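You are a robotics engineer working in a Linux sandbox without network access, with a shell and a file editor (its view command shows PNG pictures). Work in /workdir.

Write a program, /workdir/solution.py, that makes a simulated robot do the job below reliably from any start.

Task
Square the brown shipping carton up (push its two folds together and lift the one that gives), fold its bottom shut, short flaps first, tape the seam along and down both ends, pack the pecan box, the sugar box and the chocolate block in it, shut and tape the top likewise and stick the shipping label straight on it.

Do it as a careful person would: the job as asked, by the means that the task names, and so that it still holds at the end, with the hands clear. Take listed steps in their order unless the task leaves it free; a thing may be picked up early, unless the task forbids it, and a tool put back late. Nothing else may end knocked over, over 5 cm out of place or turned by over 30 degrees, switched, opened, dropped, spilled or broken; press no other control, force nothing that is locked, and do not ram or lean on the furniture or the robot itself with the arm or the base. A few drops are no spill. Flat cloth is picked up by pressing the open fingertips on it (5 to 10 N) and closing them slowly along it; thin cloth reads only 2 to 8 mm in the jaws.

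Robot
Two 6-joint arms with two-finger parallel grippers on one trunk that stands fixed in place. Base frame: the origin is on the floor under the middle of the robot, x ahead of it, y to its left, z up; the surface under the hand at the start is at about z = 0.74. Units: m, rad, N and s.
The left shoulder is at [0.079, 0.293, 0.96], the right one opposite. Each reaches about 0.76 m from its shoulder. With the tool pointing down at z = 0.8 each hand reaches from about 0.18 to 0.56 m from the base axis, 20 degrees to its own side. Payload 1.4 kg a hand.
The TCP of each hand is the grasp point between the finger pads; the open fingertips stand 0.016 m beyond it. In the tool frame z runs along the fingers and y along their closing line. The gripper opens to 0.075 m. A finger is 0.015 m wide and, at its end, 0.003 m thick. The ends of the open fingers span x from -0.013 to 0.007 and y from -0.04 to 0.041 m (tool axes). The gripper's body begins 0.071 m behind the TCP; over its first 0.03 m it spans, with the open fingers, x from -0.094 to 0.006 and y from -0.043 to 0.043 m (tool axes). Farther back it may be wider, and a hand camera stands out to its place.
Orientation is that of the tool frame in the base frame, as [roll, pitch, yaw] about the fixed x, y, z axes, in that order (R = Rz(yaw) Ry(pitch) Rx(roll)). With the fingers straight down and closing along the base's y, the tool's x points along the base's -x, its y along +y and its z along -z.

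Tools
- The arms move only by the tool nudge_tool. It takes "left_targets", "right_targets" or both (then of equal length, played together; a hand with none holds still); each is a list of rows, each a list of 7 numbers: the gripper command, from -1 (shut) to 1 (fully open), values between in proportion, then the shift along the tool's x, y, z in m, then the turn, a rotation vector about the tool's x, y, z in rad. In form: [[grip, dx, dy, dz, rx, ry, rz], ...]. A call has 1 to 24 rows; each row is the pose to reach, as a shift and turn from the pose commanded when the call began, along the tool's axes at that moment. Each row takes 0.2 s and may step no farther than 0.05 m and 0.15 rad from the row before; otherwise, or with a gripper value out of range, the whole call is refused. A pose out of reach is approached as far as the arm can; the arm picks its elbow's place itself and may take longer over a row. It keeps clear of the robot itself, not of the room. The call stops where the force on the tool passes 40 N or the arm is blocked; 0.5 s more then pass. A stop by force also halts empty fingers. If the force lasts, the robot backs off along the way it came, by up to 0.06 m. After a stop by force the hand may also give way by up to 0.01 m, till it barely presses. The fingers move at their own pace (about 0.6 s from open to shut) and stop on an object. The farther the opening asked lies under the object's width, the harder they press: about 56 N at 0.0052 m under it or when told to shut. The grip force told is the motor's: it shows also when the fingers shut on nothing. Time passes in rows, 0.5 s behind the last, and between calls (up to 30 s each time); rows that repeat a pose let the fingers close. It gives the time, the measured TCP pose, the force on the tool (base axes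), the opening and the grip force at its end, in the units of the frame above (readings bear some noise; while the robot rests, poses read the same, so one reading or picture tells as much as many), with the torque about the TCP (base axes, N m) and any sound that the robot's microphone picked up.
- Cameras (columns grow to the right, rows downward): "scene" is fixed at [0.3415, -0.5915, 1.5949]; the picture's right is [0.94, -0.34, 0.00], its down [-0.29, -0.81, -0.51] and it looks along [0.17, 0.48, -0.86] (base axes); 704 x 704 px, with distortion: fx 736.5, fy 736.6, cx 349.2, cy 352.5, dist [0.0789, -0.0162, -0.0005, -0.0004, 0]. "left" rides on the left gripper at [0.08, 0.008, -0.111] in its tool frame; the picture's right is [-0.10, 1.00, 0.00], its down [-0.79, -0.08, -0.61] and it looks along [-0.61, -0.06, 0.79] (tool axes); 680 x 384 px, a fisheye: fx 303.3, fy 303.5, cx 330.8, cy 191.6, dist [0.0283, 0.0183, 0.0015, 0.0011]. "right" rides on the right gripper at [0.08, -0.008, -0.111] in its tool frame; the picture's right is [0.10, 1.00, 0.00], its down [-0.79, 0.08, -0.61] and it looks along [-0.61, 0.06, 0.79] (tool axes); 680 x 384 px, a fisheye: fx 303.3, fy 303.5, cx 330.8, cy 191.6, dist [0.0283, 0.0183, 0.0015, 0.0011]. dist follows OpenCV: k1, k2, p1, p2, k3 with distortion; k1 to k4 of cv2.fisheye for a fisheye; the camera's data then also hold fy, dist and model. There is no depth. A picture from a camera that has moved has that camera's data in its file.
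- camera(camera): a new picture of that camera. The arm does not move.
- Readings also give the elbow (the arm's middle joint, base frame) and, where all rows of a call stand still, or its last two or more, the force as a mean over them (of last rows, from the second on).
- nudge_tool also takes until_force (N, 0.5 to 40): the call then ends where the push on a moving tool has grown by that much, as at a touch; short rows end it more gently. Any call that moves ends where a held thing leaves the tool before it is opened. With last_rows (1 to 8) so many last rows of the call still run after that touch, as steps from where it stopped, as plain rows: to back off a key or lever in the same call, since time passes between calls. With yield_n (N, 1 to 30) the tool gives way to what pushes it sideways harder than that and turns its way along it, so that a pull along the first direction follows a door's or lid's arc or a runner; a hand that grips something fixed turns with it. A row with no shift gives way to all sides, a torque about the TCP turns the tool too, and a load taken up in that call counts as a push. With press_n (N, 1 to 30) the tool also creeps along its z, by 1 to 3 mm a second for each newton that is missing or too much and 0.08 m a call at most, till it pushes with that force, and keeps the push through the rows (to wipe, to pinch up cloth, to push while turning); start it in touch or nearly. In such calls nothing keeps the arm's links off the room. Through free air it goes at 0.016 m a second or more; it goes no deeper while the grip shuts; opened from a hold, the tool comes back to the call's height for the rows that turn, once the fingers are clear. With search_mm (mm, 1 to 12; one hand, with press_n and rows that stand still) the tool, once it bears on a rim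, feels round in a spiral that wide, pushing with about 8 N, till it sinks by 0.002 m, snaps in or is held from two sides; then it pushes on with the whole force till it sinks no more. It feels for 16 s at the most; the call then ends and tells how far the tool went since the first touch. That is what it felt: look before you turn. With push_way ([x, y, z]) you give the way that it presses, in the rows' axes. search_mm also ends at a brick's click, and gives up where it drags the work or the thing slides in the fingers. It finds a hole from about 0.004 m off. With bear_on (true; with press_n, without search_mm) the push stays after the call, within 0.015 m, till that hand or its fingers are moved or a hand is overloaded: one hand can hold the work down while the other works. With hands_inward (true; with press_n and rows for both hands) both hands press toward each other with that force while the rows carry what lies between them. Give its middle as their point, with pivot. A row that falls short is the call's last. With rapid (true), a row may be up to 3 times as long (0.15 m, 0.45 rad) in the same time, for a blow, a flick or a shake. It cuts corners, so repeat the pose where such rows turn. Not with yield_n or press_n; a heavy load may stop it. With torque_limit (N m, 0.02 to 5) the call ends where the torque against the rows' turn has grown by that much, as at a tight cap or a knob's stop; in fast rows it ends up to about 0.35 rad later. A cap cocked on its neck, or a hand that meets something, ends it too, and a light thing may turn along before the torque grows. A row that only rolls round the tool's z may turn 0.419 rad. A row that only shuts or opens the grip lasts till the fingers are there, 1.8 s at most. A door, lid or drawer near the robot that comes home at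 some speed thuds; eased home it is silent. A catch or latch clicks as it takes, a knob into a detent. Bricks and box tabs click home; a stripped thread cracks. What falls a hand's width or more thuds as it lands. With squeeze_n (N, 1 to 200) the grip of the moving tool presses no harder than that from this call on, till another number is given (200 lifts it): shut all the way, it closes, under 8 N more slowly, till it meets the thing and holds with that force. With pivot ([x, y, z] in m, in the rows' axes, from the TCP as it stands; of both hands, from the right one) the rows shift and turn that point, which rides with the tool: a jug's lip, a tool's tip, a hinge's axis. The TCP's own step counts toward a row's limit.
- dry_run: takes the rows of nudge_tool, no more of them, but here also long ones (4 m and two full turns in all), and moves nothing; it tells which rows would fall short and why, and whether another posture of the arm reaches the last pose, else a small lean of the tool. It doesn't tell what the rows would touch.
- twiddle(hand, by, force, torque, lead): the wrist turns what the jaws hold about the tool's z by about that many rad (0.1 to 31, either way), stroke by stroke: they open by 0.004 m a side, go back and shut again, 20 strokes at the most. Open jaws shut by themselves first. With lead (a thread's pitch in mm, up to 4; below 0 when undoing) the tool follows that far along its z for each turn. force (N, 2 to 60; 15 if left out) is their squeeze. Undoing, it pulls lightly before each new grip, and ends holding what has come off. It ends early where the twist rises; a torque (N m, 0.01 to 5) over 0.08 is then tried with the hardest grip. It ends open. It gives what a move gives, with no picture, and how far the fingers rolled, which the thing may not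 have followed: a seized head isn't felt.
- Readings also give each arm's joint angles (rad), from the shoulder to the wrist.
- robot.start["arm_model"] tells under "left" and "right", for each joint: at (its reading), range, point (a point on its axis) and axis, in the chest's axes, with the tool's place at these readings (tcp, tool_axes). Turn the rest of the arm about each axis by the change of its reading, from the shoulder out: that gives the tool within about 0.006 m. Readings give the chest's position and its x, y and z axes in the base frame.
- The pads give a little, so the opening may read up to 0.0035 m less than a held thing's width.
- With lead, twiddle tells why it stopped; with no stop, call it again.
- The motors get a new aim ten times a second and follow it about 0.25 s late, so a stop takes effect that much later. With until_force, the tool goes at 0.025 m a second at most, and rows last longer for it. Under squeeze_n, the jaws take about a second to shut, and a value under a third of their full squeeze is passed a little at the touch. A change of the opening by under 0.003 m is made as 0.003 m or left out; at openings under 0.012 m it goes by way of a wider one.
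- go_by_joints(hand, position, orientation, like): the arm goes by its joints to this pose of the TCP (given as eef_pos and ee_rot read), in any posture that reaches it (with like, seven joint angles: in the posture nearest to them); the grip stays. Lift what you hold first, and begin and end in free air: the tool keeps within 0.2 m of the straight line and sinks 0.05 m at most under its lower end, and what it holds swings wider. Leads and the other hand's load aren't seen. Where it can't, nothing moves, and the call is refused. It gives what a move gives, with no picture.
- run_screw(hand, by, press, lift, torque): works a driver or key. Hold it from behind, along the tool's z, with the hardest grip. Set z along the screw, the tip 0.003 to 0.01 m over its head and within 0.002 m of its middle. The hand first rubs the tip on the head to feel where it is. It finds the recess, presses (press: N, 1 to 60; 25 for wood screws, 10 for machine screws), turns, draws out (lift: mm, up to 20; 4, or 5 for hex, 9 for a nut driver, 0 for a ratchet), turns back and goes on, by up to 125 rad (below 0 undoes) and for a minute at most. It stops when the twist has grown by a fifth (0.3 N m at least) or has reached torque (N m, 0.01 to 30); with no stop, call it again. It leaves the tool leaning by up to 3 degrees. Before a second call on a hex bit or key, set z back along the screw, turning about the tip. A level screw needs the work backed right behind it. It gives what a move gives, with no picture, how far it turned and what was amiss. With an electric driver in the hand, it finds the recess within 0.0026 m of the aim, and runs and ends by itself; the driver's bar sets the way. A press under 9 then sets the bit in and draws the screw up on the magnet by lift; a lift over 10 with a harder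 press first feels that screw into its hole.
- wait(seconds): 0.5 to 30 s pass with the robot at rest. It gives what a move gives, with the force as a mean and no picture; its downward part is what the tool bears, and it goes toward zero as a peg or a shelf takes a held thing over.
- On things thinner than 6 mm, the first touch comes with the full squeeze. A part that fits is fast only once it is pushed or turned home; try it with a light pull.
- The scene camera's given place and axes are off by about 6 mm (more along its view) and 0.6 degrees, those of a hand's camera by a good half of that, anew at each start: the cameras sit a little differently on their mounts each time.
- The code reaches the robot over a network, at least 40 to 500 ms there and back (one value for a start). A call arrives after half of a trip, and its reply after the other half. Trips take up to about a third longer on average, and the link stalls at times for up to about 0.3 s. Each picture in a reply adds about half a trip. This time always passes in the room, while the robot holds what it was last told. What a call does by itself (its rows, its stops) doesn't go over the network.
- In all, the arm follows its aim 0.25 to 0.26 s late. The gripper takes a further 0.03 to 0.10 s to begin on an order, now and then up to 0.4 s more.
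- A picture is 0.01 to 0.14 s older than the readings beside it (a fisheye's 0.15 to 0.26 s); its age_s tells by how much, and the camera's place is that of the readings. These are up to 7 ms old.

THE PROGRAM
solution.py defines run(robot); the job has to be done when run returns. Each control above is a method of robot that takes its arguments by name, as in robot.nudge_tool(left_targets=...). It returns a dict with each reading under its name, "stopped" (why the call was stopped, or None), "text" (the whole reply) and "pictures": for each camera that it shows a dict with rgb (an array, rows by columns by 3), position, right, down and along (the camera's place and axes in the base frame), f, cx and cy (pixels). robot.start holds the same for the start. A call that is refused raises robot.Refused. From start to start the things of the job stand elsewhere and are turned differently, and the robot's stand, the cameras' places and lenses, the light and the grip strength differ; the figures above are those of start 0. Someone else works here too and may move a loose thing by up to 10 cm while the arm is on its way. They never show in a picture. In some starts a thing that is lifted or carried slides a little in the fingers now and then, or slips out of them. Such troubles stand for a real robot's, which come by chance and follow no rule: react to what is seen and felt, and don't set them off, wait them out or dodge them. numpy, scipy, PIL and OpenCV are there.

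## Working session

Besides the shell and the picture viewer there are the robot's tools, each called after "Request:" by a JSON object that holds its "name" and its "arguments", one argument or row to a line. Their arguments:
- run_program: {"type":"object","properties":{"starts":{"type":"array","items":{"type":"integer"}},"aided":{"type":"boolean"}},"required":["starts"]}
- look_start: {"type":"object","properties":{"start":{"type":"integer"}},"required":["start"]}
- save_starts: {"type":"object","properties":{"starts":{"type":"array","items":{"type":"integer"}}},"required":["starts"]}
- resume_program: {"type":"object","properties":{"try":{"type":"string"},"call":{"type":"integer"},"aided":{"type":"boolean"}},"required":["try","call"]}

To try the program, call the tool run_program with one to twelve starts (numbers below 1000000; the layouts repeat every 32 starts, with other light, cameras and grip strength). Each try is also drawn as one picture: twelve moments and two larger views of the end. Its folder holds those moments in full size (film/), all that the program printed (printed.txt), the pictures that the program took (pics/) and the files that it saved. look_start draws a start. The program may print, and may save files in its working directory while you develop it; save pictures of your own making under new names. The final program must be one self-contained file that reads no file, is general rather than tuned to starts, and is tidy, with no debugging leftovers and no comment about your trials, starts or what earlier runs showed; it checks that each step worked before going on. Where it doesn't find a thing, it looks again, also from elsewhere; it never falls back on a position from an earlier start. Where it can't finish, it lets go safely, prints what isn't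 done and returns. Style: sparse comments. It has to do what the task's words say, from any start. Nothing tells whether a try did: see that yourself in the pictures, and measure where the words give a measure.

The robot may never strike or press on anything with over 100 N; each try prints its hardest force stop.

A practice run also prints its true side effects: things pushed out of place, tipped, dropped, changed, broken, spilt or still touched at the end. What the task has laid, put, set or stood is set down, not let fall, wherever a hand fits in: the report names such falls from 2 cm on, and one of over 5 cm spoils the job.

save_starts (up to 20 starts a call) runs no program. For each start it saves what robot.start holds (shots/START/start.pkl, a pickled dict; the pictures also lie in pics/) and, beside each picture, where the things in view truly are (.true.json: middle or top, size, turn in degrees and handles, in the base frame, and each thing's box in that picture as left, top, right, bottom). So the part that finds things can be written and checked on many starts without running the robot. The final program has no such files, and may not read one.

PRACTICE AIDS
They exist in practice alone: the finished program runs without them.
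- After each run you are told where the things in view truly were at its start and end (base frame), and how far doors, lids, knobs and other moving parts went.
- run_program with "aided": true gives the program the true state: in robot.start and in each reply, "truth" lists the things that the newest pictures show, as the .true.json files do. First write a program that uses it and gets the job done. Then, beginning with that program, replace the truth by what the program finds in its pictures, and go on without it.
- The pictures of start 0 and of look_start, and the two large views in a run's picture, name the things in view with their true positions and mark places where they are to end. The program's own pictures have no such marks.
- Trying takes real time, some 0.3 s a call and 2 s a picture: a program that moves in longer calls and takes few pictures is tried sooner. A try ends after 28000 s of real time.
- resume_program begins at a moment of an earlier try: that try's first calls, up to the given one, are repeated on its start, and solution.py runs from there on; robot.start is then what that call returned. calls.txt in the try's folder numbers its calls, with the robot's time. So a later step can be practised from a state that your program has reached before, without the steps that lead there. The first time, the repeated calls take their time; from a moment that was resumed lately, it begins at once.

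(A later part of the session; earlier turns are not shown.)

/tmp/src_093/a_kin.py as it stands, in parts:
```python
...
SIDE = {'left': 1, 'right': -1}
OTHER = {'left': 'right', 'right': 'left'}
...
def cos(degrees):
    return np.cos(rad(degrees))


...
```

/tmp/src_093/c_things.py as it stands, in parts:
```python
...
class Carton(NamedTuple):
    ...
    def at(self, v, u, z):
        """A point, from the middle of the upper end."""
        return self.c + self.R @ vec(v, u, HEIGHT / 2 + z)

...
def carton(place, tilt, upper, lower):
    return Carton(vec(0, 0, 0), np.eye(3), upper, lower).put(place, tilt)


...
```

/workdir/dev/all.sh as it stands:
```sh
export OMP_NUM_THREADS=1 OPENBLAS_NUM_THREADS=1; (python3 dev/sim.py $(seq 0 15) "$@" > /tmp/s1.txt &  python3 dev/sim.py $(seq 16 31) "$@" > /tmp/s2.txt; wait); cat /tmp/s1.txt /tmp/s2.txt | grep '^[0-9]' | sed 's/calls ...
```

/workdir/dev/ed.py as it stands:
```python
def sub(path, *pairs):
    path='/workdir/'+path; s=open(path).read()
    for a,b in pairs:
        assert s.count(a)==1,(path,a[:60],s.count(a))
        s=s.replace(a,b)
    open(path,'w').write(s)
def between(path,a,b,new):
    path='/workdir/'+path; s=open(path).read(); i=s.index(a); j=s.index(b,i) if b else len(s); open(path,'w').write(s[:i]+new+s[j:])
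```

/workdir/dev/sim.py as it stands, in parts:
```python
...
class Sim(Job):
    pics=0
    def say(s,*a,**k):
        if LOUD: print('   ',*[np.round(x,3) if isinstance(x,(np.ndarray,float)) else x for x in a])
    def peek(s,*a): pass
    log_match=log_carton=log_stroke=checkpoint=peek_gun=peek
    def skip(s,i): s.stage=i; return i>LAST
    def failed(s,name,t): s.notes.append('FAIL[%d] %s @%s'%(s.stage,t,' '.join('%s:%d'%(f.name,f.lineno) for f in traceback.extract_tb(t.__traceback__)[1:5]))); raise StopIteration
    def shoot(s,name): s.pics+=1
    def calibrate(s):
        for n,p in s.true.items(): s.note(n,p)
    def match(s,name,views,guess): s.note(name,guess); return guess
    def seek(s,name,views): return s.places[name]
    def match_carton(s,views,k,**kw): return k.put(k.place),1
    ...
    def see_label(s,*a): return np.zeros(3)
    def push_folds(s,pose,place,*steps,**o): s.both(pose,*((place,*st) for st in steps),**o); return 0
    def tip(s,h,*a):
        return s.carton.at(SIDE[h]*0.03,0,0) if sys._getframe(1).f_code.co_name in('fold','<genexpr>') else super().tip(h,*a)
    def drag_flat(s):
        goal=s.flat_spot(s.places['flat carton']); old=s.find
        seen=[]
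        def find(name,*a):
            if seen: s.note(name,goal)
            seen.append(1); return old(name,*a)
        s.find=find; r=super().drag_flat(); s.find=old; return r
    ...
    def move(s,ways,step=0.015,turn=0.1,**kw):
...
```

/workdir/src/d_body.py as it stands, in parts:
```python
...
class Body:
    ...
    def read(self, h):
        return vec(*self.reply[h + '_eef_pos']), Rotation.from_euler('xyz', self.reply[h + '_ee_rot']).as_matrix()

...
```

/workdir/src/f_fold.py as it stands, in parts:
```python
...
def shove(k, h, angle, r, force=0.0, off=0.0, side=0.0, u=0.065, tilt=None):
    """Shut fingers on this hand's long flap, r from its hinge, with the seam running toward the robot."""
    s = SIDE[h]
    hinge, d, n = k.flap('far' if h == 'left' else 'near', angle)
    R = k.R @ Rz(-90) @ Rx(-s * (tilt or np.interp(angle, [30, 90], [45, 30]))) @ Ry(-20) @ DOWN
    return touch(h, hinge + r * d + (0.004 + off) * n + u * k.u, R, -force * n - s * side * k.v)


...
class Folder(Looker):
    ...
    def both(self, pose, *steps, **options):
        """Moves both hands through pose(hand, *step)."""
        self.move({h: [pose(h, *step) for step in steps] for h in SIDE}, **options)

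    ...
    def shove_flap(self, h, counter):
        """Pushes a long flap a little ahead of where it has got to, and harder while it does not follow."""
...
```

```bash
cd /workdir; cat src/e_look.py src/c_things.py; cat dev/hooks.py | head -140
```

```text
# ---------------------------------------------------------------- looking

EYE = vec(0.08, 0, -0.111)
WHERE = {'flat carton': ((0.45, 0, 0), (0.2, 0.22, 60)), 'leaflet': ((0.72, 0, 0), (0.2, 0.3, 35)),
         'label': ((0.57, 0.3, 0), (0.22, 0.25, 60)), 'tape gun': ((0.5, -0.3, 0), (0.25, 0.32, 180)),
         'pecan box': ((0.43, 0.2, 0), (0.27, 0.38, 100)), 'chocolate block': ((0.43, 0.2, 0), (0.27, 0.38, 100)),
         'sugar box': ((0.43, -0.2, 0), (0.27, 0.38, 100))}
SIDES = (65, 35), (25, 45), (95, 30), (0, 60)
ROUND_TRIP = (70, 35, 0.5, 0), (70, 35, 0.42, -50), (20, 50, 0.34, -50), (20, 50, 0.34, 0), (45, 35, 0.42, 50), (70, 50, 0.34, 50)


def around(h, target, bearing, rise, far, spin=0):
    """The pose in which the hand's camera has the target in the free half of its picture."""
    d = Rz(-SIDE[h] * bearing) @ Ry(rise) @ X
    R = frame(d, -Z) @ Rz(SIDE[h] * spin) @ Ry(25.6)
    return target - far * d - R @ EYE, R


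class Looker(Body):
    """Finds the things with the cameras."""

    def __init__(self, robot):
        super().__init__(robot)
        self.places, self.carton, self.views = {}, None, []

    def shoot(self, name):
        picture = self.robot.camera(camera=name)['pictures'][name]
        return View(name, picture, {h: self.read(h) for h in SIDE}, {h: hand_balls(self.width(h)) for h in SIDE}, self.rig)

    def vantage(self, h, target, far, side):
        """A pose within reach that shows the target, as nearly as may be from this (bearing, rise)."""
        want = vec(*side, far * 300)
        options = itertools.product(range(-45, 121, 15), (20, 35, 45, 60, 75), far * vec(0.7, 0.85, 1, 1.2) * 300)
        room = self.room(h)
        for bearing, rise, reach in sorted(options, key=lambda option: norm((option - want) * (0.6, 1, 1))):
            pose = around(h, target, bearing, rise, reach / 300)
            q, spare = ik(h, *pose)
            if spare > 0.15 and room(q) > 0.04:
                return pose
        raise Trouble(f'the {h} hand has no place to look from')

    def watch(self, target, hands=SIDE, far=0.45, attempt=0):
        for h in sorted(hands, key=lambda h: -SIDE[h] * self.pose(h)[0][1], reverse=True):
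            self.travel(h, self.vantage(h, target, far, SIDES[attempt % 4]))
        self.views = [self.shoot(name) for name in ('scene', *hands)]
        return self.views

    def note(self, name, place):
        self.places[name], self.world[name] = place, stood(KINDS[name].solid, place)

    def match(self, name, views, guess):
        """The thing's place if the views show it near the guess."""
        place, share, length = fit(views, on_table(KINDS[name].edges), guess, vec(0.02, 0.02, 12), self.boxes(name, 'table', 'unknown'),
                                   (16, 10, 6, 4, 3), 0.008)
        self.log_match(name, guess, place, share, length)  # DEV
        if share > {'leaflet': 0.4, 'tape gun': 0.5}.get(name, 0.6) and share * length > 0.12:
            self.note(name, place)
            return place
        return None

    def seek(self, name, views):
        if name in self.places and (place := self.match(name, views, self.places[name])) is not None:
            return place
        guess = search(views, KINDS[name].patches, *WHERE[name])
        return next((p for turn in (0, 30, -30) if (p := self.match(name, views, guess + turn * Z)) is not None), None)

    def still_there(self, name, *cameras):
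        place = self.places[name]
        seen = self.match(name, [self.shoot(camera) for camera in cameras], place)
        return seen is not None and norm((seen - place) * (1, 1, 0.001)) < 0.02

    def find(self, name, hands, views=()):
        """Looks for a thing, from ever other places, and gives (x, y, yaw)."""
        for attempt in range(-bool(views), 4):
            if attempt >= 0:
                about = self.places[name] if name in self.places and attempt < 2 else WHERE[name][0]
                views = self.watch(vec(*about[:2], TABLE + 0.03), hands, 0.45 if len(hands) > 1 else 0.36, attempt)
            place = self.seek(name, views)
            if place is not None:
                return place
        raise Trouble(f'the {name} is not to be seen')

    def calibrate(self):
        """Looks at the flat carton from many postures, and learns from that what the readings are off by."""
        self.world['unknown'] = [box([0.5, 0, TABLE], [0.5, 1.1, 0.16]), box([0.75, 0, 0.87], [0.2, 0.7, 0.27])]
        middle, kind = vec(0.44, 0, TABLE + 0.02), KINDS['flat carton']
        for h in SIDE:
            self.travel(h, around(h, middle, *ROUND_TRIP[0]), 0.075)
        for _ in range(3):
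            views = [self.shoot(name) for name in ('scene', *SIDE)]
            for h, s in SIDE.items():
                low = [(vec(x, s * y, z), Rz(-s * yaw) @ Ry(-pitch) @ DOWN)
                       for x, y, z, yaw, pitch in ((0.42, 0.15, 0.88, 0, 20), (0.45, 0.05, 0.89, 75, 15), (0.38, 0.1, 0.9, 30, 45))]
                for pose in [around(h, middle, *view) for view in ROUND_TRIP[1:]] + low:
                    self.travel(h, pose)
                    views.append(self.shoot(h))
                self.travel(h, around(h, middle, *ROUND_TRIP[0]))
            guess = search(views[:3], kind.patches, *WHERE['flat carton'])
            place, share, _ = fit(views, on_table(kind.edges), guess, vec(0.05, 0.05, 10), reach=(40, 30, 20, 12, 6, 4, 3), rig=self.rig)
            self.log_match('flat carton', guess, place, share, 0)  # DEV
            if share > 0.75:
                self.note('flat carton', place)
                for name in list(WHERE)[1:]:
                    self.find(name, ['left' if WHERE[name][0][1] > 0 else 'right'], views)
                del self.world['unknown']
                return
            self.rig.error[:] = 0
        raise Trouble('the flat carton is not to be seen')

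    def expect(self, k):
        self.carton, self.world['carton'] = k, k.plates()

    def match_carton(self, views, k, skew=3.0, flaps=4.0, spread=(0.13, 0.13, 35)):
        """The carton that the views show near k, and the share of its outline that they bear out."""
        guess = k.place
        if spread:
            guess = search(views, {'card': k.put(vec(0, 0, 0)).plates()}, guess, spread, 500)

        def shaped(v):
            return k._replace(skew=v[3], upper=tuple(v[4:8])).put(v[:3])

        def shape(v):
            return {'warm': shaped(v)._replace(lower=tuple(v[8:])).plates()}

        doubt = np.r_[0.02, 0.02, 10, skew, np.broadcast_to(flaps, 4), [0.1 if angle else 4 for angle in k.lower]]
        values, share, length = fit(views, shape, np.r_[guess, k.skew, k.upper, k.lower], doubt, self.boxes('carton', 'table'), (20, 12, 8, 5, 3))
        self.log_carton(guess, shaped(values), share, length)  # DEV
        return shaped(values), share * min(1, length / 0.3)

    def see_carton(self, *expected, enough=0.75, **doubts):
        """Looks at the carton, which is in one of these states."""
        for attempt in range(3):
            views, fits = self.watch(self.carton.c, attempt=attempt), []
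            for k in expected:
                fits.append(self.match_carton(views, k, **doubts))
                if fits[-1][1] > enough:
                    break
            k, share = max(fits, key=lambda found: found[1])
            if share > 0.55:
                return self.expect(k)
        raise Trouble('the carton is not as expected')

    def approach(self, *stops):
        """Takes hands to the carton, each to (hand, pose, opening), and makes sure that it has not been moved meanwhile."""
        for stop in stops:
            self.travel(*stop)
        k, views = self.carton, [self.shoot(name) for name in ('scene', *SIDE)]
        seen, share = self.match_carton(views, k, spread=None)
        if share < 0.7:
            seen, share = self.match_carton(views, k)
        if share > 0.6 and norm((seen.place - k.place) * (1, 1, 0.002)) > 0.022:
            self.expect(seen)
            raise Trouble('the carton has been moved')

    @contextmanager
    def handling(self, *outcomes, **doubts):
        """Looks afterwards which of these states the carton is in, whether or not the handling went through."""
        try:
            yield
            self.expect(outcomes[0])
        except Trouble as trouble:
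            print(trouble)
            self.failed('handling', trouble)  # DEV
            self.let_go()
            self.world['carton'] = self.world['carton'] + outcomes[0].plates()
            doubts['enough'] = 1
        self.see_carton(*outcomes, **doubts)

# ---------------------------------------------------------------- the things

LENGTH, WIDTH, HEIGHT, FLAP, CARD = 0.22, 0.16, 0.111, 0.08, 0.0035
GOODS = {'pecan box': vec(0.115, 0.055, 0.045), 'sugar box': vec(0.1, 0.052, 0.044), 'chocolate block': vec(0.085, 0.05, 0.026)}
LABEL = vec(0.114, 0.076, 0.001)
FEEDER_TOP = TABLE + 0.075
GUN_HEIGHT = TABLE + 0.029
ROLL, ROLLER, GUN_MIDDLE, GUN_WEIGHT = vec(0.0305, 0.009, 0), vec(0.1415, -0.051, 0), vec(0.029, 0.003, 0), 4.4


class Kind(NamedTuple):
    """What a thing looks like: boxes by colour to search for and to fit the outline of, and boxes to keep off."""
    patches: dict
    edges: dict
    solid: list


def disc(centre, radius, height, n=6):
    return [box(centre, [1.98 * radius, 1.98 * radius * np.tan(np.pi / 2 / n), height], Rz(180 * i / n)) for i in range(n)]


def flat_carton():
    """y runs from the right fold to the left one."""
    plates = [box([0, y, TABLE + z], [HEIGHT + 2 * FLAP - 2 * CARD * (wide == WIDTH), wide, CARD], Rx(rise))
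              for y, z, wide, rise in ((0.08, 0.002, LENGTH, 0), (0.11, 0.008, WIDTH, -2), (-0.11, 0.005, WIDTH, -2), (-0.08, 0.011, LENGTH, 0))]
    return Kind({'card': plates}, {'warm': plates}, [box([0, 0, TABLE + 0.006], [HEIGHT + 2 * FLAP, LENGTH + WIDTH, 0.012])])


def packet(size, patches, edge):
    whole = [box([0, 0, TABLE + size[2] / 2], size)]
    return Kind(dict.fromkeys(patches, whole), {edge: whole}, whole)


def gun(z=0.0):
    """Lying on its side, x runs from the handle to the roller."""
    handle, hub = [box([-0.091, -0.017, z], [0.125, 0.022, 0.03])], disc(ROLL + (z + 0.0245) * Z, 0.037, 0.002)
    return Kind({'red': handle + hub[::2]}, {'red': handle + hub, 'warm': handle + disc(ROLL + z * Z, 0.054, 0.048)},
                [*handle, box(ROLL + z * Z, [0.108, 0.108, 0.058]), box([0.11, -0.035, z], [0.087, 0.056, 0.056])])


def feeder():
    """The label lies about the origin, and its free end stands out toward -x."""
    body, white = box([0.026, 0, TABLE + 0.037], [0.118, 0.12, 0.074]), box([-0.009, 0, FEEDER_TOP], LABEL - 0.018 * X)
    return Kind({'white': [white], 'slate': [box([0.03, y, TABLE + 0.04], [0.1, 0.012, 0.06]) for y in (-0.052, 0.052)]},
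                {'white': [white]}, [body, box([0, 0, FEEDER_TOP], LABEL)])


def leaflet():
    """It leans back from the middle of its foot."""
    def spots(places, size):
        return placed([box([0, y, z], size) for y, z in places], TABLE * Z, Ry(30))
    drawings = [*itertools.product((0.15, 0.05, -0.05), (0.227, 0.137)), (-0.15, 0.23), (0.1, 0.05), (-0.1, 0.06)]
    blanks = [(-0.15, 0.14), (0, 0.05), (0.18, 0.05), (-0.18, 0.05)]
    sheet = spots([(0, 0.15)], [0.002, 0.42, 0.3])
    return Kind({'warm': spots(drawings, [0.002, 0.05, 0.05]), 'white': spots(blanks, [0.002, 0.05, 0.07])}, {'white': sheet}, sheet)


KINDS = {'flat carton': flat_carton(), 'tape gun': gun(GUN_HEIGHT), 'label': feeder(), 'leaflet': leaflet(),
         'pecan box': packet(GOODS['pecan box'], ['orange'], 'warm'),
         'sugar box': packet(GOODS['sugar box'], ['blue', 'blue or white'], 'blue or white'),
         'chocolate block': packet(GOODS['chocolate block'], ['red'], 'warm')}


def stood(boxes, place):
    return placed(boxes, vec(place[0], place[1], 0), Rz(place[2]))


def on_table(parts):
    """The shape of rigid parts that stand at (x, y, yaw)."""
    return lambda place: {colour: stood(boxes, place) for colour, boxes in parts.items()}


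FLAPS = 'left', 'right', 'near', 'far'
OPEN, TUCKED, AJAR, SHUT = (0, 0, 0, 0), (90, 90, 0, 0), (90, 90, 55, 55), (90, 90, 90, 90)


class Carton(NamedTuple):
    """The squared carton with its flaps' angles. Its axes: v across the seam, u along it, and toward the upper end."""
    c: np.ndarray
    R: np.ndarray
    upper: tuple
    lower: tuple
    skew: float = 0.0

    @property
    def v(self):
        return self.R[:, 0]

    @property
    def u(self):
        return self.R[:, 1]

    @property
    def place(self):
        yaw = heading(self.v) if abs(self.v[2]) < 0.7 else heading(self.u) - 90
        return vec(*self.c[:2], yaw)

    def at(self, v, u, z):
        """A point, from the middle of the upper end."""
        return self.c + self.R @ vec(v, u, HEIGHT / 2 + z)

    def flap(self, name, angle, end=1):
        """The middle of a flap's hinge, the way from there to its free edge, and its outer normal."""
        s, askew, up = 1 if name in ('left', 'far') else -1, self.R @ Rz(self.skew), end * self.R[:, 2]
        if name in SIDE:
            hinge, out = s * (LENGTH + CARD) / 2 * self.u + (HEIGHT / 2 - CARD) * up, s * askew[:, 1]
        else:
            hinge, out = s * (WIDTH + CARD) / 2 * askew[:, 0] + HEIGHT / 2 * up, s * self.v
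        return self.c + hinge, cos(angle) * up - sin(angle) * out, cos(angle) * out + sin(angle) * up

    def plates(self):
        boxes = []
        for name, upper, lower in zip(FLAPS, self.upper, self.lower):
            wide = WIDTH if name in SIDE else LENGTH
            hinge, d, n = self.flap(name, 0)
            boxes.append(box(hinge - d * ((hinge - self.c) @ d), [HEIGHT, wide + CARD, CARD], frame(n, d)))
            for end, angle in ((1, upper), (-1, lower)):
                hinge, d, n = self.flap(name, angle, end)
                boxes.append(box(hinge + d * FLAP / 2, [FLAP, wide, CARD], frame(n, d)))
        return boxes

    def put(self, place, tilt=None, clear=0.0):
        """The same carton at (x, y, yaw), its lowest edge this far over the table."""
        tilt = Rz(-self.place[2]) @ self.R if tilt is None else tilt
        k = self._replace(c=vec(place[0], place[1], 0), R=Rz(place[2]) @ tilt)
        lowest = min(c[2] - np.abs(R[2]) @ half for c, R, half in k.plates())
        return k._replace(c=k.c + (TABLE + clear - lowest) * Z)


def carton(place, tilt, upper, lower):
    return Carton(vec(0, 0, 0), np.eye(3), upper, lower).put(place, tilt)


STANDING, LYING, ON_END = np.eye(3), Ry(-90), Rx(-90)




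import base64, pickle, time, traceback
np.set_printoptions(precision=3, suppress=True, linewidth=200)
OUT = []


class Done(Exception): pass


class Spy:
    def __init__(s, robot): s.robot, s.start, s.n, s.truth, s.Refused = robot, robot.start, 0, {}, robot.Refused
    def __getattr__(s, name):
        def call(**kw):
            r = getattr(s.robot, name)(**kw); s.n += 1
            if name == 'camera': s.truth = {t['name'].replace('brown shipping carton', 'c'): t for t in r.get('truth') or []}
            return r
        return call


def true_carton(T):
    walls = [n for n in T if n.endswith('wall')]
    if not walls: return None
    h = -unit(T[walls[0]]['axis']); a = None
    for n, t in T.items():
        if 'flap' not in n: continue
        s = n.split(); ax = np.array(t['axis']) * (1 if s[2] == 'top' else -1)
        if s[1] in ('front', 'back'): a = ax * (1 if s[1] == 'back' else -1); break
        a = np.cross(ax * (1 if s[1] == 'left' else -1), h) * -1
    if a is None: return None
    a = unit(a - h * (a @ h)); w = np.cross(h, a)
    th = T[walls[0]]['now'] if 'back' not in walls[0] else 180 - T[walls[0]]['now']
    off = {'left': 0.11175 * a, 'right': -0.11175 * a, 'back': 0.08175 * (-cos(th) * a + sin(th) * w)}
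    c = np.mean([np.array(T[n]['centre']) - off[n.split()[1]] for n in walls], 0)
    return c, np.column_stack([a, w, h]), th, {''.join(x[0] for x in n.split()[1:3]): round(t['now']) for n, t in sorted(T.items()) if 'flap' in n}


def mm(v): return '(' + ' '.join('%d' % round(x * 1e3) for x in v) + ')'
def xyy(p): return '(%d %d %d)' % (round(p[0] * 1e3), round(p[1] * 1e3), round(p[2]))


class Dev(Job):
    pending = None
    def say(s, *a, quiet=False):
        line = ' '.join(str(np.round(x, 3)) if isinstance(x, (np.ndarray, float)) else str(x) for x in a)
        print('#%d' % s.robot.n, line)
        if not quiet and LOUD(s.stage): OUT.append(line)
    def shoot(s, name):
        v = super().shoot(name); s.seen.update(s.robot.truth)
        s.shots.append(dict(n=s.robot.n, name=name, read=v.read, hands=v.hands, told=v.told, f=v.f, c=v.c, k=v.k, fisheye=v.fisheye, grey=v.grey, truth=s.robot.truth, stage=s.stage))
        return v
    def move(s, *a, **kw):
        s.seen = {}; t = s.reply['time']
        try: return super().move(*a, **kw)
        except Trouble as e:
            if not isinstance(e, Slipped):
                print('STOP', ' '.join('%s%s f%s' % (h[0], mm(s.tip(h)), np.round(s.reply[h + '_contact_force']).astype(int)) for h in SIDE), s.reply['text'].split('stops so far')[-1][:400].replace('\n', ' ')); raise
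            OUT.append('SLIP #%d %.1fs %s' % (s.robot.n, s.reply['time'] - t, ' '.join(h[0] + mm(s.pose(h)[0]) for h in a[0]))); print(OUT[-1], s.reply['text'][:300]); raise
    def truth_line(s):
        k = true_carton(s.seen)
        if k is None: return 'unseen'
        c, K, th, fl = k
        tilt = deg(np.arccos(np.abs(K[2]).max()))
        return 'c%s y%d th%d%s %s' % (mm(c), wrap(heading(K[:, 0]) - 90 if abs(K[2, 0]) < 0.7 else heading(K[:, 1]), 180), th, ' tilt%d' % tilt if tilt > 2 else '', ' '.join('%s%d' % x for x in fl.items() if abs(x[1]) > 2))
    def peek(s, tag, cam=None):
        hands = ' '.join('%s%s F%s f%s' % (h[0], mm(s.tip(h)), s.push(h, s.tip(h)).round().astype(int), np.round(s.reply[h + '_contact_force']).astype(int)) for h in SIDE)
        if not PEEK(s.stage): return s.say(tag, hands, quiet=True)
        for c in [cam] if cam else ('scene', 'left', 'right'):
            if cam or true_carton(s.seen) is None: s.shoot(c)
        things = ' '.join('%s%s y%d t%d' % (n[:3], mm(t['centre']), t['yaw'], t['tilt']) for n, t in s.seen.items() if n in GOODS and cam)
        s.say(tag, s.truth_line(), things); s.say('   ', hands, quiet=True)
    def peek_gun(s, k, cam=None):
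        if not PEEK(s.stage): return
        if cam: s.shoot(cam)
        for c in ('scene', 'left', 'right'):
            s.shoot(c); t = s.seen.get('red tape gun'); K = true_carton(s.seen)
            if t and K: break
        else: return
        u = K[1][:, 0] * np.sign(K[1][:, 0] @ k.u); k = k._replace(c=K[0], R=frame(Z, cross(u, Z)))
        g = vec(*t['centre']); d = vec(*t['handles'][0]) - g
        beta = deg(np.arctan2(d[2], d @ k.u) + np.arctan2(0.017, 0.0935)); side = deg(np.arcsin(d @ k.v / 0.095))
        r = g + gun_axes(k, beta) @ ROLLER - k.at(0, 0, 0) - k.v * sin(side) * 0.14
        s.say('roller true', mm(k.R.T @ r), 'b%d s%d' % (beta, side), 'est', mm(s.last_at), s.truth_line())
    def log_off(s, h, off, loud=False):
        print('#%d off %s %d%s' % (s.robot.n, h, off * 1e3, ' !' * loud))
        if loud: OUT.append('OFF %s %d' % (h[0], off * 1e3))
    def log_stroke(s, st, want, at, g, G):
        s.last_at = at
        s.say('stroke', np.array(want), 'e', mm(at - vec(0, *want[:2])), 'F', (st.k.R.T @ s.push('right', g + G @ ROLLER, (g + G @ GUN_MIDDLE, GUN_WEIGHT * Z))).round(1), s.reply.get('heard') or '', quiet=True)
    def log_match(s, name, guess, place, share, length):
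        T, e = {**s.first, **s.seen}, ''
        t = T.get({'tape gun': 'red tape gun', 'label': 'shipping label', 'flat carton': 'c back wall'}.get(name, name))
        if t:
            p = vec(*t['centre'][:2], t.get('yaw', 0) + 90 * (name == 'label'))
            if name == 'flat carton': yaw = heading(-vec(*t['axis'])); p = vec(*(vec(*t['centre']) + Rz(yaw) @ Y * 0.08)[:2], yaw)
            e = xyy(vec(*(place - p)[:2], wrap(place[2] - p[2], 180)))
        s.say('saw', name[:7], xyy(place), 'e' + e, '%.2f %.1f' % (share, length), quiet=share > 0.7 and name != 'flat carton')
    def log_carton(s, guess, k, share, length):
        s.say('saw k', xyy(k.place), 'sk%d' % k.skew, np.round(k.upper).astype(int), '%.2f %.1f' % (share, length), '|', s.truth_line())
    def log_label(s, off, share, length, values):
        t, K, k, T = s.seen.get('shipping label'), true_carton(s.seen), s.carton, ''
        if t and K:
            u = K[1][:, 0] * np.sign(K[1][:, 0] @ k.u); kt = k._replace(c=K[0], R=frame(Z, cross(u, Z)))
            T = 'true %s y%.1f t%d %s' % (mm(kt.R.T @ (vec(*t['centre']) - kt.at(LABEL_V, 0, 0))), wrap(t['yaw'] - heading(kt.v), 180), t['tilt'], t['foot_top_z'])
        s.say('label', mm(off[:2]), '%.1f %.2f %.1f' % (off[2], share, length), T)
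    def checkpoint(s, tag):
        d = {k: v for k, v in s.__dict__.items() if k not in ('robot', 'reply', 'shots', 'seen', 'rig', 'carton', 'views')}
        d.update(error=s.rig.error, grey=s.rig.grey, k=s.carton and tuple(s.carton), calls=s.robot.n)
        pickle.dump(d, open('ck_%s%s.pkl' % (s.stage, tag), 'wb'))
        print('CK %s%s call %d time %.0f real %.0f' % (s.stage, tag, s.robot.n, s.reply['time'], time.time() - s.t0))
    def skip(s, i):
        if i < s.stage: return True
        s.stage = i; s.checkpoint(''); OUT.append('[%d]' % i)
        if i > LAST: raise Done
    def failed(s, name, trouble):
        OUT.append('FAIL %s: %s' % (name, str(trouble)[:150])); print('#%d' % s.robot.n, ' '.join('%s:%d' % (f.name, f.lineno) for f in traceback.extract_tb(trouble.__traceback__)))
        if STRICT: s.shoot('scene'); raise Done


def develop(robot):
    job = Dev(Spy(robot)); job.shots, job.seen, job.stage = [], {}, 0
    job.first = {t['name'].replace('brown shipping carton', 'c'): t for t in robot.start.get('truth') or []}
    if STATE:
        d = pickle.loads(base64.b64decode(STATE)); job.rig.error, job.rig.grey, k = d.pop('error'), d.pop('grey'), d.pop('k')
        job.carton, job.robot.n = k and Carton(*k), d.pop('calls'); job.__dict__.update(d)
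        for h in SIDE:
            if norm(job.sent[h][0] - job.read(h)[0]) > 0.012 and not len(job.load[h]):
                OUT.append('RESYNC ' + h); job.reply = job.robot.go_by_joints(hand=h, position=list(job.reply[h + '_eef_pos']), orientation=list(job.reply[h + '_ee_rot']))
                job.sent[h], job.opening[h] = job.read(h), job.width(h)
    job.t0 = time.time()
    try:
        BODY(job) if BODY else job.work()
    except Done: pass
    except Exception: OUT.append(traceback.format_exc()[-600:])
    pickle.dump((job.shots, job.rig.error), open('shots.pkl', 'wb'))
    print("\t" * 0 + " " * (2200 - min(TAIL, len('\n'.join(OUT)))) + '\n' + '\n'.join(OUT)[-TAIL:] + '\ncalls %d time %.0f real %.0f' % (job.robot.n, job.reply['time'], time.time() - job.t0))
```

```bash
cd /workdir; cp -r src /tmp/src_096; python3 - <<'E'
exec(open('dev/ed.py').read())
sub('dev/sim.py',("def push_folds(s,pose,place,*steps,**o): s.both(pose,*((place,*st) for st in steps),**o); return 0","def push_folds(s,pose,*steps,**o): s.both(pose,*steps,**o); return 0"),
("""        return s.carton.at(SIDE[h]*0.03,0,0) if sys._getframe(1).f_code.co_name in('fold','<genexpr>') else super().tip(h,*a)""","""        return super().tip(h,*a)"""),
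("log_match=log_carton","log_off=log_match=log_carton"))
E
cat dev/all.sh dev/build.py; ls dev/sim_extra.py; python3 dev/build.py peek=6,7,8 loud=99 strict=0 tail=500; timeout 300 python3 dev/sim.py 0 8
```

```text
export OMP_NUM_THREADS=1 OPENBLAS_NUM_THREADS=1; (python3 dev/sim.py $(seq 0 15) "$@" > /tmp/s1.txt &  python3 dev/sim.py $(seq 16 31) "$@" > /tmp/s2.txt; wait); cat /tmp/s1.txt /tmp/s2.txt | grep '^[0-9]' | sed 's/calls.*s  *\[/[/; /calls.*s *$/d' | cut -c1-420
"""build.py final | [last=N] [peek=1,2] [loud=1,2] [strict=0] [from=RUN:ck] [body=file] [tail=N]"""
import sys,glob,base64
src=''.join(open(f).read() for f in sorted(glob.glob('/workdir/src/[a-x]_*.py')))
if sys.argv[1:]==['final']:
    src=''.join(l for l in src.splitlines(True) if not l.rstrip().endswith('# DEV'))
else:
    o=dict(a.split('=') for a in sys.argv[1:]); st=''
    if 'from' in o:
        run,ck=o['from'].split(':'); st=base64.b64encode(open(sorted(glob.glob(f'/workdir/runs/{run}*'))[0]+f'/ck_{ck}.pkl','rb').read()).decode()
        import pickle; print('resume',sorted(glob.glob(f'/workdir/runs/{run}*'))[0],'call',pickle.loads(base64.b64decode(st))['calls'])
    src+=open('/workdir/dev/hooks.py').read()
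    src+=f"\nSTATE={st!r}\nLAST={o.get('last',99)}\nSTRICT={o.get('strict',1)}\nTAIL={o.get('tail',1500)}\nPEEK=lambda i:i in [{o.get('peek','')}]\nLOUD=lambda i:i in [{o.get('loud',o.get('peek',''))}]\nBODY=None\n"
    if 'body' in o: src+=open(f"/workdir/dev/{o['body']}.py").read()
compile(src,'s','exec'); open('/workdir/solution.py','w').write(src)
a long flap does not go down
0 calls 89 rows 611 pics 42 6s  FAIL[4] a long flap does not go down @fold_long:358 shove_flap:349 rk()
         ~~~~~~~~^^
  File "/workdir/src/x_job.py", line 29, in work
    step()
    ~~~~^^
  File "/workdir/src/g_tape.py", line 307, in seal
    self.fold_long()
    ~~~~~~~~~~~~~~^^
  File "/workdir/src/f_fold.py", line 354, in fold_long
    with self.handling(*(k._replace(upper=upper) for upper in (AJAR, (90, 90, 55, 0), TUCKED)), flaps=(1, 1, 10, 10)):
         ~~~~~~~~~~~~~^^^^^^^^^^^^^^^^^^^^^^^^^^^^^^^^^^^^^^^^^^^^^^^^^^^^^^^^^^^^^^^^^^^^^^^^^^^^^^^^^^^^^^^^^^^^^^^
    self.gen.throw(value)
    ~~~~~~~~~~~~~~^^^^^^^
RuntimeError: generator raised StopIteration

a long flap does not go down
8 calls 89 rows 593 pics 42 7s  FAIL[4] a long flap does not go down @fold_long:358 shove_flap:349 rk()
         ~~~~~~~~^^
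  File "/workdir/src/x_job.py", line 29, in work
    step()
    ~~~~^^
  File "/workdir/src/g_tape.py", line 307, in seal
    self.fold_long()
    ~~~~~~~~~~~~~~^^
  File "/workdir/src/f_fold.py", line 354, in fold_long
    with self.handling(*(k._replace(upper=upper) for upper in (AJAR, (90, 90, 55, 0), TUCKED)), flaps=(1, 1, 10, 10)):
         ~~~~~~~~~~~~~^^^^^^^^^^^^^^^^^^^^^^^^^^^^^^^^^^^^^^^^^^^^^^^^^^^^^^^^^^^^^^^^^^^^^^^^^^^^^^^^^^^^^^^^^^^^^^^
    self.gen.throw(value)
    ~~~~~~~~~~~~~~^^^^^^^
RuntimeError: generator raised StopIteration
ls: cannot access 'dev/sim_extra.py': No such file or directory
```

```bash
cd /workdir; python3 - <<'E'
exec(open('dev/ed.py').read())
sub('dev/sim.py',("    def drag_flat(s):","""    def shove_flap(s,h,counter):
        k=s.carton
        for a,l,f in((0,0.052,0),(20,0.055,9),(40,0.056,9),(60,0.059,8.5),(90,0.06,12)): s.move({h:[shove(k,h,a,l,f)],OTHER[h]:[counter(f*cos(a))]},step=0.01)
    def drag_flat(s):"""))
E
timeout 300 python3 dev/sim.py 0; cat dev/lib.py | head -20
```

```text
0 calls 382 rows 2622 pics 142 16s 
import glob,pickle,json,time,sys
from PIL import Image
for f in sorted(glob.glob('/workdir/src/[a-x]_*.py')): exec(compile(open(f).read(),f,'exec'))
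np.set_printoptions(precision=4, suppress=True, linewidth=200)
def rpy(r): return Rotation.from_euler('xyz', r).as_matrix()
def dataset(start,run='064'):
    data,st,T=pickle.load(open(f'/workdir/runs/{run}_start{start}/data.pkl','rb')); rig=Rig()
    return [View(c,p,{h:(vec(*r[h+'_eef_pos']),rpy(r[h+'_ee_rot'])) for h in SIDE},{h:hand_balls(r[h+'_width']) for h in SIDE},rig) for c,p,r in data],rig,T
def flat_true(T):
    w=T['c back wall']; yaw=heading(-vec(*w['axis'])); return vec(*(vec(*w['centre'])+Rz(yaw)@vec(0,0.08,0))[:2],yaw)
def draw(view,parts,cover=(),reach=6,gamma=0.8,im=None):
    im=np.clip(255*(view.rgb/255)**gamma,0,255).astype(np.uint8).copy() if im is None else im
    for colour,boxes in parts.items():
        keep,uv,n=outline(view,boxes,edge_marks(boxes,0.008),cover)
        if not len(keep): continue
        m=find_edges(view,colour,uv,n,reach)
        for p,x in zip(uv,m): cv2.circle(im,tuple((p*4).round().astype(int).tolist()),5,(0,255,0) if abs(x)<2 else (255,0,255),-1,shift=2)
    return im
def save(ims,cols=1,w=None,path='/tmp/a.png'):
    if w: ims=[cv2.resize(i,(w,int(w*i.shape[0]/i.shape[1])),interpolation=cv2.INTER_AREA) for i in ims]
```

Request:
{"name": "run_program", "arguments": {
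  "starts": [8,10,11,19,12,13,14,15,16,17],
  "aided": true
}}

```text
start 8: the program ran to its end; ended at 926 s after 531 calls; force stops 0; side effects: none; picture: runs/096_start8/film.png
truly, at the start (base frame, m): brown shipping carton middle [0.495, 0.065, 0.742], turned -64.0 degrees; pecan box middle [0.423, 0.44, 0.762], turned -96.0 degrees; brown shipping carton inside top [0.45, 0.044, 0.823], turned -64.0 degrees; sugar box middle [0.407, -0.242, 0.762], turned -80.0 degrees; chocolate block middle [0.458, 0.279, 0.753], turned -103.0 degrees; shipping label middle [0.637, 0.336, 0.815], turned -81.0 degrees; brown shipping carton left bottom flap middle [0.398, 0.052, 0.748], turned to 0.0 degrees (shut 90.0, open 0.0); brown shipping carton front bottom flap middle [0.408, 0.023, 0.742], turned to 0.0 degrees (shut 90.0, open 0.0); brown shipping carton left wall middle [0.482, 0.092, 0.748], turned to 2.0 degrees (shut 90.0, open 0.0); brown shipping carton back bottom flap middle [0.477, -0.121, 0.751], turned to 0.0 degrees (shut 90.0, open 0.0); brown shipping carton right bottom flap middle [0.493, -0.146, 0.745], turned to -0.0 degrees (shut 90.0, open 0.0); brown shipping carton left top flap middle [0.565, 0.132, 0.748], turned to 0.0 degrees (shut 90.0, open 0.0); brown shipping carton front top flap middle [0.582, 0.106, 0.742], turned to 0.0 degrees (shut 90.0, open 0.0); brown shipping carton back wall middle [0.564, -0.079, 0.751], turned to 178.0 degrees (shut 90.0, open 0.0); brown shipping carton right wall middle [0.577, -0.107, 0.745], turned to 2.0 degrees (shut 90.0, open 0.0); label feeder middle [0.662, 0.34, 0.777], turned -81.0 degrees
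truly, at the end (base frame, m): brown shipping carton middle [0.442, -0.077, 0.876], turned -15.0 degrees; pecan box middle [0.423, 0.44, 0.762], turned -96.0 degrees; brown shipping carton inside top [0.464, 0.002, 0.926], turned -15.0 degrees; sugar box middle [0.379, -0.25, 0.762], turned -51.0 degrees; chocolate block middle [0.455, 0.303, 0.753], turned -97.0 degrees; shipping label middle [0.637, 0.336, 0.815], turned -81.0 degrees; brown shipping carton left bottom flap middle [0.398, 0.019, 0.927], turned to 91.6 degrees (shut 90.0, open 0.0); brown shipping carton front bottom flap middle [0.453, -0.037, 0.932], turned to 90.2 degrees (shut 90.0, open 0.0); brown shipping carton back bottom flap middle [0.481, 0.04, 0.932], turned to 90.3 degrees (shut 90.0, open 0.0); brown shipping carton left wall middle [0.359, 0.031, 0.876], turned to 87.6 degrees (shut 90.0, open 0.0); brown shipping carton back wall middle [0.491, 0.08, 0.876], turned to 92.4 degrees (shut 90.0, open 0.0); brown shipping carton right bottom flap middle [0.536, -0.015, 0.928], turned to 90.3 degrees (shut 90.0, open 0.0); brown shipping carton left top flap middle [0.359, 0.031, 0.784], turned to 0.0 degrees (shut 90.0, open 0.0); brown shipping carton front top flap middle [0.442, -0.076, 0.78], turned to 1.1 degrees (shut 90.0, open 0.0); brown shipping carton back top flap middle [0.491, 0.08, 0.78], turned to -0.3 degrees (shut 90.0, open 0.0); brown shipping carton right wall middle [0.575, -0.028, 0.876], turned to 87.6 degrees (shut 90.0, open 0.0)
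truly, parts that move: brown shipping carton left bottom flap turns from 90 (shut) to 0 (open) degrees: 0 at the start, 0 to 150.7 on the way, 91.6 at the end; brown shipping carton front bottom flap turns from 90 (shut) to 0 (open) degrees: 0 at the start, -0.6 to 90.5 on the way, 90.2 at the end; brown shipping carton left wall turns from 90 (shut) to 0 (open) degrees: 2 at the start, 2 to 135 on the way, 87.6 at the end; brown shipping carton back bottom flap turns from 90 (shut) to 0 (open) degrees: 0 at the start, -19.2 to 90.3 on the way, 90.3 at the end; brown shipping carton right bottom flap turns from 90 (shut) to 0 (open) degrees: -0 at the start, -0 to 148.9 on the way, 90.3 at the end; brown shipping carton left top flap turns from 90 (shut) to 0 (open) degrees: 0 at the start, 0 to 0 on the way, 0 at the end; brown shipping carton front top flap turns from 90 (shut) to 0 (open) degrees: 0 at the start, -11.3 to 3 on the way, 1.1 at the end; brown shipping carton back wall turns from 90 (shut) to 0 (open) degrees: 178 at the start, 45 to 178 on the way, 92.4 at the end
pe does not cover the seam
#524 work:2060 seal:1758
Not done: shut and tape the bottom; turn the carton over; pack the pecan box; pack the sugar box; pack the chocolate block; fold the top's short flaps; shut and tape the top; stick the label on; put the tape gun back
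                                                                                                                                                                                                                                                                                                                                                                                                                                                                                                                                                                                                                                                                                                                                                                                                                                                                                                                                                                                                                                                                                                                                                                                                                                                                                                                                                                                                                                                                                                                                                                                                                                                                                                                                                                    
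.18]
FAIL gun: the right hand has no free way to [ 0.61 -0.04  1.18]
FAIL gun: the right hand has no free way to [ 0.61 -0.04  1.18]
FAIL gun: the right hand has no free way to [ 0.61 -0.04  1.18]
FAIL gun: the right hand has no free way to [ 0.61 -0.04  1.18]
FAIL gun: the right hand has no free way to [ 0.61 -0.04  1.18]
FAIL gun: the right hand has no free way to [ 0.61 -0.04  1.18]
FAIL handling: the tape gun cannot be picked up
FAIL shut and tape the bottom: the tape does not cover the seam
calls 531 time 926 real 1622

start 10: the program ran to its end; ended at 1174 s after 750 calls; force stops 0; side effects: none; picture: runs/096_start10/film.png
truly, at the start (base frame, m): brown shipping carton middle [0.402, 0.057, 0.742], turned -82.0 degrees; pecan box middle [0.449, 0.386, 0.762], turned -100.0 degrees; brown shipping carton inside top [0.353, 0.049, 0.823], turned -82.0 degrees; sugar box middle [0.401, -0.325, 0.762], turned -86.0 degrees; chocolate block middle [0.408, 0.248, 0.753], turned 94.0 degrees; shipping label middle [0.607, 0.24, 0.815], turned -110.0 degrees; brown shipping carton back bottom flap middle [0.33, -0.116, 0.751], turned to 0.0 degrees (shut 90.0, open 0.0); brown shipping carton front bottom flap middle [0.306, 0.043, 0.742], turned to 0.0 degrees (shut 90.0, open 0.0); brown shipping carton left bottom flap middle [0.306, 0.073, 0.748], turned to 0.0 degrees (shut 90.0, open 0.0); brown shipping carton right bottom flap middle [0.338, -0.145, 0.745], turned to -0.0 degrees (shut 90.0, open 0.0); brown shipping carton back wall middle [0.425, -0.102, 0.751], turned to 178.0 degrees (shut 90.0, open 0.0); brown shipping carton left wall middle [0.397, 0.086, 0.748], turned to 2.0 degrees (shut 90.0, open 0.0); brown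 shipping carton right wall middle [0.429, -0.132, 0.745], turned to 2.0 degrees (shut 90.0, open 0.0); brown shipping carton left top flap middle [0.489, 0.1, 0.748], turned to 0.0 degrees (shut 90.0, open 0.0); brown shipping carton back top flap middle [0.52, -0.088, 0.751], turned to 0.0 degrees (shut 90.0, open 0.0); brown shipping carton front top flap middle [0.497, 0.071, 0.742], turned to 0.0 degrees (shut 90.0, open 0.0)
truly, at the end (base frame, m): brown shipping carton middle [0.419, -0.09, 0.797], turned 152.0 degrees; shipping label middle [0.607, 0.24, 0.815], turned -110.0 degrees; brown shipping carton back top flap middle [0.489, 0.058, 0.894], turned to -1.0 degrees (shut 90.0, open 0.0); brown shipping carton front top flap middle [0.434, -0.061, 0.877], turned to 53.3 degrees (shut 90.0, open 0.0); brown shipping carton right top flap middle [0.391, 0.018, 0.849], turned to 90.0 degrees (shut 90.0, open 0.0); brown shipping carton right wall middle [0.355, 0.036, 0.797], turned to 87.6 degrees (shut 90.0, open 0.0); brown shipping carton back wall middle [0.489, 0.058, 0.797], turned to 92.4 degrees (shut 90.0, open 0.0); brown shipping carton left top flap middle [0.516, -0.051, 0.849], turned to 90.0 degrees (shut 90.0, open 0.0); red tape gun middle [0.51, -0.322, 0.769], turned 73.0 degrees; brown shipping carton front bottom flap middle [0.438, -0.054, 0.742], turned to 90.0 degrees (shut 90.0, open 0.0); brown shipping carton left wall middle [0.553, -0.068, 0.797], turned to 87.6 degrees (shut 90.0, open 0.0); label feeder middle [0.632, 0.231, 0.777], turned -110.0 degrees
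truly, parts that move: brown shipping carton back bottom flap turns from 90 (shut) to 0 (open) degrees: 0 at the start, -18.8 to 90.3 on the way, 90 at the end; brown shipping carton front bottom flap turns from 90 (shut) to 0 (open) degrees: 0 at the start, -1.5 to 90.3 on the way, 90 at the end; brown shipping carton left bottom flap turns from 90 (shut) to 0 (open) degrees: 0 at the start, 0 to 151.4 on the way, 89.7 at the end; brown shipping carton right bottom flap turns from 90 (shut) to 0 (open) degrees: -0 at the start, -0 to 144.8 on the way, 89.7 at the end; brown shipping carton back wall turns from 90 (shut) to 0 (open) degrees: 178 at the start, 45 to 178 on the way, 92.4 at the end; brown shipping carton left wall turns from 90 (shut) to 0 (open) degrees: 2 at the start, 2 to 135 on the way, 87.6 at the end; brown shipping carton right wall turns from 90 (shut) to 0 (open) degrees: 2 at the start, 2 to 135 on the way, 87.6 at the end; brown shipping carton left top flap turns from 90 (shut) to 0 (open) degrees: 0 at the start, -1.5 to 144.9 on the way, 90 at the end
97) y62 th87 fb90 ft53 lt90 rt90
#743 taped [ 1  1  1  1  8 13  0  0 -1 -3 -3  1 -2  0  0  0  6  0  0 -1 -3 -3]
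shut and tape the top: the tape does not cover the seam
#743 work:2060 seal:1758
Not done: shut and tape the top; stick the label on; put the tape gun back
                                                                                                                                                                                                                                                                                                                                                                                                                                                                                                                                                                                                                                                                                                                                                                                                                                                                                                                                                                                                                                                                                                                                                                                                                                                                                                                                                                                                                                                                                                                                                                                                                                                                                                                                                                    
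dling: a long flap does not go down
FAIL handling: the tape does not take
FAIL shut and tape the top: the tape does not cover the seam
FAIL handling: the tape does not take
FAIL shut and tape the top: the tape does not cover the seam
FAIL handling: the tape does not take
FAIL shut and tape the top: the tape does not cover the seam
OFF r 40
OFF r 40
FAIL gun: the right hand does not get to its place
FAIL handling: the tape does not take
FAIL shut and tape the top: the tape does not cover the seam
calls 750 time 1174 real 2347

start 11: the program ran to its end; ended at 932 s after 646 calls; force stops 0; side effects: none; picture: runs/096_start11/film.png
truly, at the start (base frame, m): brown shipping carton middle [0.482, 0.103, 0.742], turned -66.0 degrees; pecan box middle [0.505, 0.355, 0.762], turned -88.0 degrees; brown shipping carton inside top [0.437, 0.083, 0.823], turned -66.0 degrees; sugar box middle [0.373, -0.268, 0.762], turned -101.0 degrees; chocolate block middle [0.41, 0.292, 0.753], turned -95.0 degrees; shipping label middle [0.617, 0.354, 0.815], turned -61.0 degrees; brown shipping carton front bottom flap middle [0.395, 0.063, 0.742], turned to 0.0 degrees (shut 90.0, open 0.0); brown shipping carton left bottom flap middle [0.386, 0.092, 0.748], turned to 0.0 degrees (shut 90.0, open 0.0); brown shipping carton back bottom flap middle [0.461, -0.082, 0.751], turned to 0.0 degrees (shut 90.0, open 0.0); brown shipping carton right bottom flap middle [0.477, -0.108, 0.745], turned to -0.0 degrees (shut 90.0, open 0.0); brown shipping carton left wall middle [0.47, 0.13, 0.748], turned to 2.0 degrees (shut 90.0, open 0.0); brown shipping carton back wall middle [0.548, -0.042, 0.751], turned to 178.0 degrees (shut 90.0, open 0.0); brown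 shipping carton right wall middle [0.561, -0.07, 0.745], turned to 2.0 degrees (shut 90.0, open 0.0); brown shipping carton left top flap middle [0.554, 0.169, 0.748], turned to 0.0 degrees (shut 90.0, open 0.0); brown shipping carton front top flap middle [0.57, 0.143, 0.742], turned to 0.0 degrees (shut 90.0, open 0.0); brown shipping carton back top flap middle [0.636, -0.003, 0.751], turned to 0.0 degrees (shut 90.0, open 0.0)
truly, at the end (base frame, m): brown shipping carton middle [0.423, -0.089, 0.797], turned 152.0 degrees; shipping label middle [0.617, 0.354, 0.815], turned -61.0 degrees; brown shipping carton front top flap middle [0.426, -0.083, 0.893], turned to 9.9 degrees (shut 90.0, open 0.0); brown shipping carton back top flap middle [0.5, 0.055, 0.894], turned to 1.5 degrees (shut 90.0, open 0.0); brown shipping carton right top flap middle [0.398, 0.017, 0.855], turned to 81.1 degrees (shut 90.0, open 0.0); brown shipping carton right wall middle [0.363, 0.036, 0.797], turned to 90.0 degrees (shut 90.0, open 0.0); brown shipping carton back wall middle [0.5, 0.056, 0.797], turned to 90.0 degrees (shut 90.0, open 0.0); brown shipping carton left top flap middle [0.525, -0.05, 0.855], turned to 81.1 degrees (shut 90.0, open 0.0); brown shipping carton front bottom flap middle [0.442, -0.053, 0.742], turned to 90.0 degrees (shut 90.0, open 0.0); red tape gun middle [0.559, -0.358, 0.769], turned 57.0 degrees; brown shipping carton left wall middle [0.56, -0.069, 0.797], turned to 90.0 degrees (shut 90.0, open 0.0); label feeder middle [0.64, 0.367, 0.777], turned -61.0 degrees
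truly, parts that move: brown shipping carton front bottom flap turns from 90 (shut) to 0 (open) degrees: 0 at the start, -0.3 to 90.6 on the way, 90 at the end; brown shipping carton left bottom flap turns from 90 (shut) to 0 (open) degrees: 0 at the start, 0 to 149.1 on the way, 89.7 at the end; brown shipping carton back bottom flap turns from 90 (shut) to 0 (open) degrees: 0 at the start, -17.5 to 90.3 on the way, 90.1 at the end; brown shipping carton right bottom flap turns from 90 (shut) to 0 (open) degrees: -0 at the start, -0 to 149.3 on the way, 89.7 at the end; brown shipping carton left wall turns from 90 (shut) to 0 (open) degrees: 2 at the start, 2 to 135 on the way, 90 at the end; brown shipping carton back wall turns from 90 (shut) to 0 (open) degrees: 178 at the start, 45 to 178 on the way, 90 at the end; brown shipping carton right wall turns from 90 (shut) to 0 (open) degrees: 2 at the start, 2 to 135 on the way, 90 at the end; brown shipping carton left top flap turns from 90 (shut) to 0 (open) degrees: 0 at the start, -1.6 to 134 on the way, 81.1 at the end
t81 rt81
#639 saw k (452 -3 63) sk0 [90 90 12 -1] 0.86 3.3 | c(461 -16 797) y61 th90 fb90 ft10 lt81 rt81
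shut and tape the top: a long flap is not folded
#639 work:2060 seal:1747 fold_long:1405
Not done: shut and tape the top; stick the label on; put the tape gun back
                                                                                                                                                                                                                                                                                                                                                                                                                                                                                                                                                                                                                                                                                                                                                                                                                                                                                                                                                                                                                                                                                                                                                                                                                                                                                                                                                                                                                                                                                                                                                                                                                                                                                                                                                                    
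long flap does not go down
FAIL shut and tape the bottom: a long flap is not folded
[5]
[6]
[7]
[8]
[9]
[10]
FAIL handling: a long flap does not go down
FAIL shut and tape the top: a long flap is not folded
FAIL handling: a long flap does not go down
FAIL shut and tape the top: a long flap is not folded
FAIL handling: a long flap does not go down
FAIL shut and tape the top: a long flap is not folded
FAIL handling: a long flap does not go down
FAIL shut and tape the top: a long flap is not folded
calls 646 time 932 real 1815

start 19: the program ran to its end; ended at 1242 s after 667 calls; force stops 0; side effects: none; picture: runs/096_start19/film.png
truly, at the start (base frame, m): brown shipping carton middle [0.413, -0.019, 0.742], turned -81.0 degrees; pecan box middle [0.305, 0.321, 0.762], turned 175.0 degrees; brown shipping carton inside top [0.364, -0.027, 0.823], turned -81.0 degrees; sugar box middle [0.26, -0.221, 0.762], turned 91.0 degrees; chocolate block middle [0.365, 0.206, 0.753], turned -107.0 degrees; shipping label middle [0.458, 0.232, 0.815], turned -89.0 degrees; brown shipping carton front bottom flap middle [0.318, -0.034, 0.742], turned to 0.0 degrees (shut 90.0, open 0.0); brown shipping carton left bottom flap middle [0.317, -0.004, 0.748], turned to 0.0 degrees (shut 90.0, open 0.0); brown shipping carton back bottom flap middle [0.343, -0.192, 0.751], turned to 0.0 degrees (shut 90.0, open 0.0); brown shipping carton left wall middle [0.408, 0.011, 0.748], turned to 2.0 degrees (shut 90.0, open 0.0); brown shipping carton right bottom flap middle [0.351, -0.221, 0.745], turned to -0.0 degrees (shut 90.0, open 0.0); brown shipping carton back wall middle [0.438, -0.177, 0.751], turned to 178.0 degrees (shut 90.0, open 0.0);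 brown shipping carton right wall middle [0.442, -0.207, 0.745], turned to 2.0 degrees (shut 90.0, open 0.0); label feeder middle [0.484, 0.233, 0.777], turned -89.0 degrees; brown shipping carton left top flap middle [0.5, 0.025, 0.748], turned to 0.0 degrees (shut 90.0, open 0.0); brown shipping carton front top flap middle [0.508, -0.004, 0.742], turned to 0.0 degrees (shut 90.0, open 0.0)
truly, at the end (base frame, m): brown shipping carton middle [0.467, -0.061, 0.797], turned 144.0 degrees; pecan box middle [0.524, 0.056, 0.77], turned 142.0 degrees; shipping label middle [0.458, 0.232, 0.815], turned -89.0 degrees; brown shipping carton front top flap middle [0.467, -0.061, 0.894], turned to 0.7 degrees (shut 90.0, open 0.0); brown shipping carton right top flap middle [0.429, 0.068, 0.889], turned to 11.9 degrees (shut 90.0, open 0.0); label feeder middle [0.484, 0.233, 0.777], turned -89.0 degrees; brown shipping carton right wall middle [0.422, 0.073, 0.797], turned to 87.6 degrees (shut 90.0, open 0.0); brown shipping carton back top flap middle [0.558, 0.075, 0.894], turned to 0.3 degrees (shut 90.0, open 0.0); brown shipping carton left top flap middle [0.57, -0.037, 0.858], turned to 77.5 degrees (shut 90.0, open 0.0); red tape gun middle [0.559, -0.362, 0.769], turned 74.0 degrees; brown shipping carton back wall middle [0.558, 0.075, 0.797], turned to 92.4 degrees (shut 90.0, open 0.0); brown shipping carton front bottom flap middle [0.491, -0.028, 0.742], turned to 90.0 degrees (shut 90.0, open 0.0); brown shipping carton left wall middle [0.603, -0.059, 0.797], turned to 87.6 degrees (shut 90.0, open 0.0)
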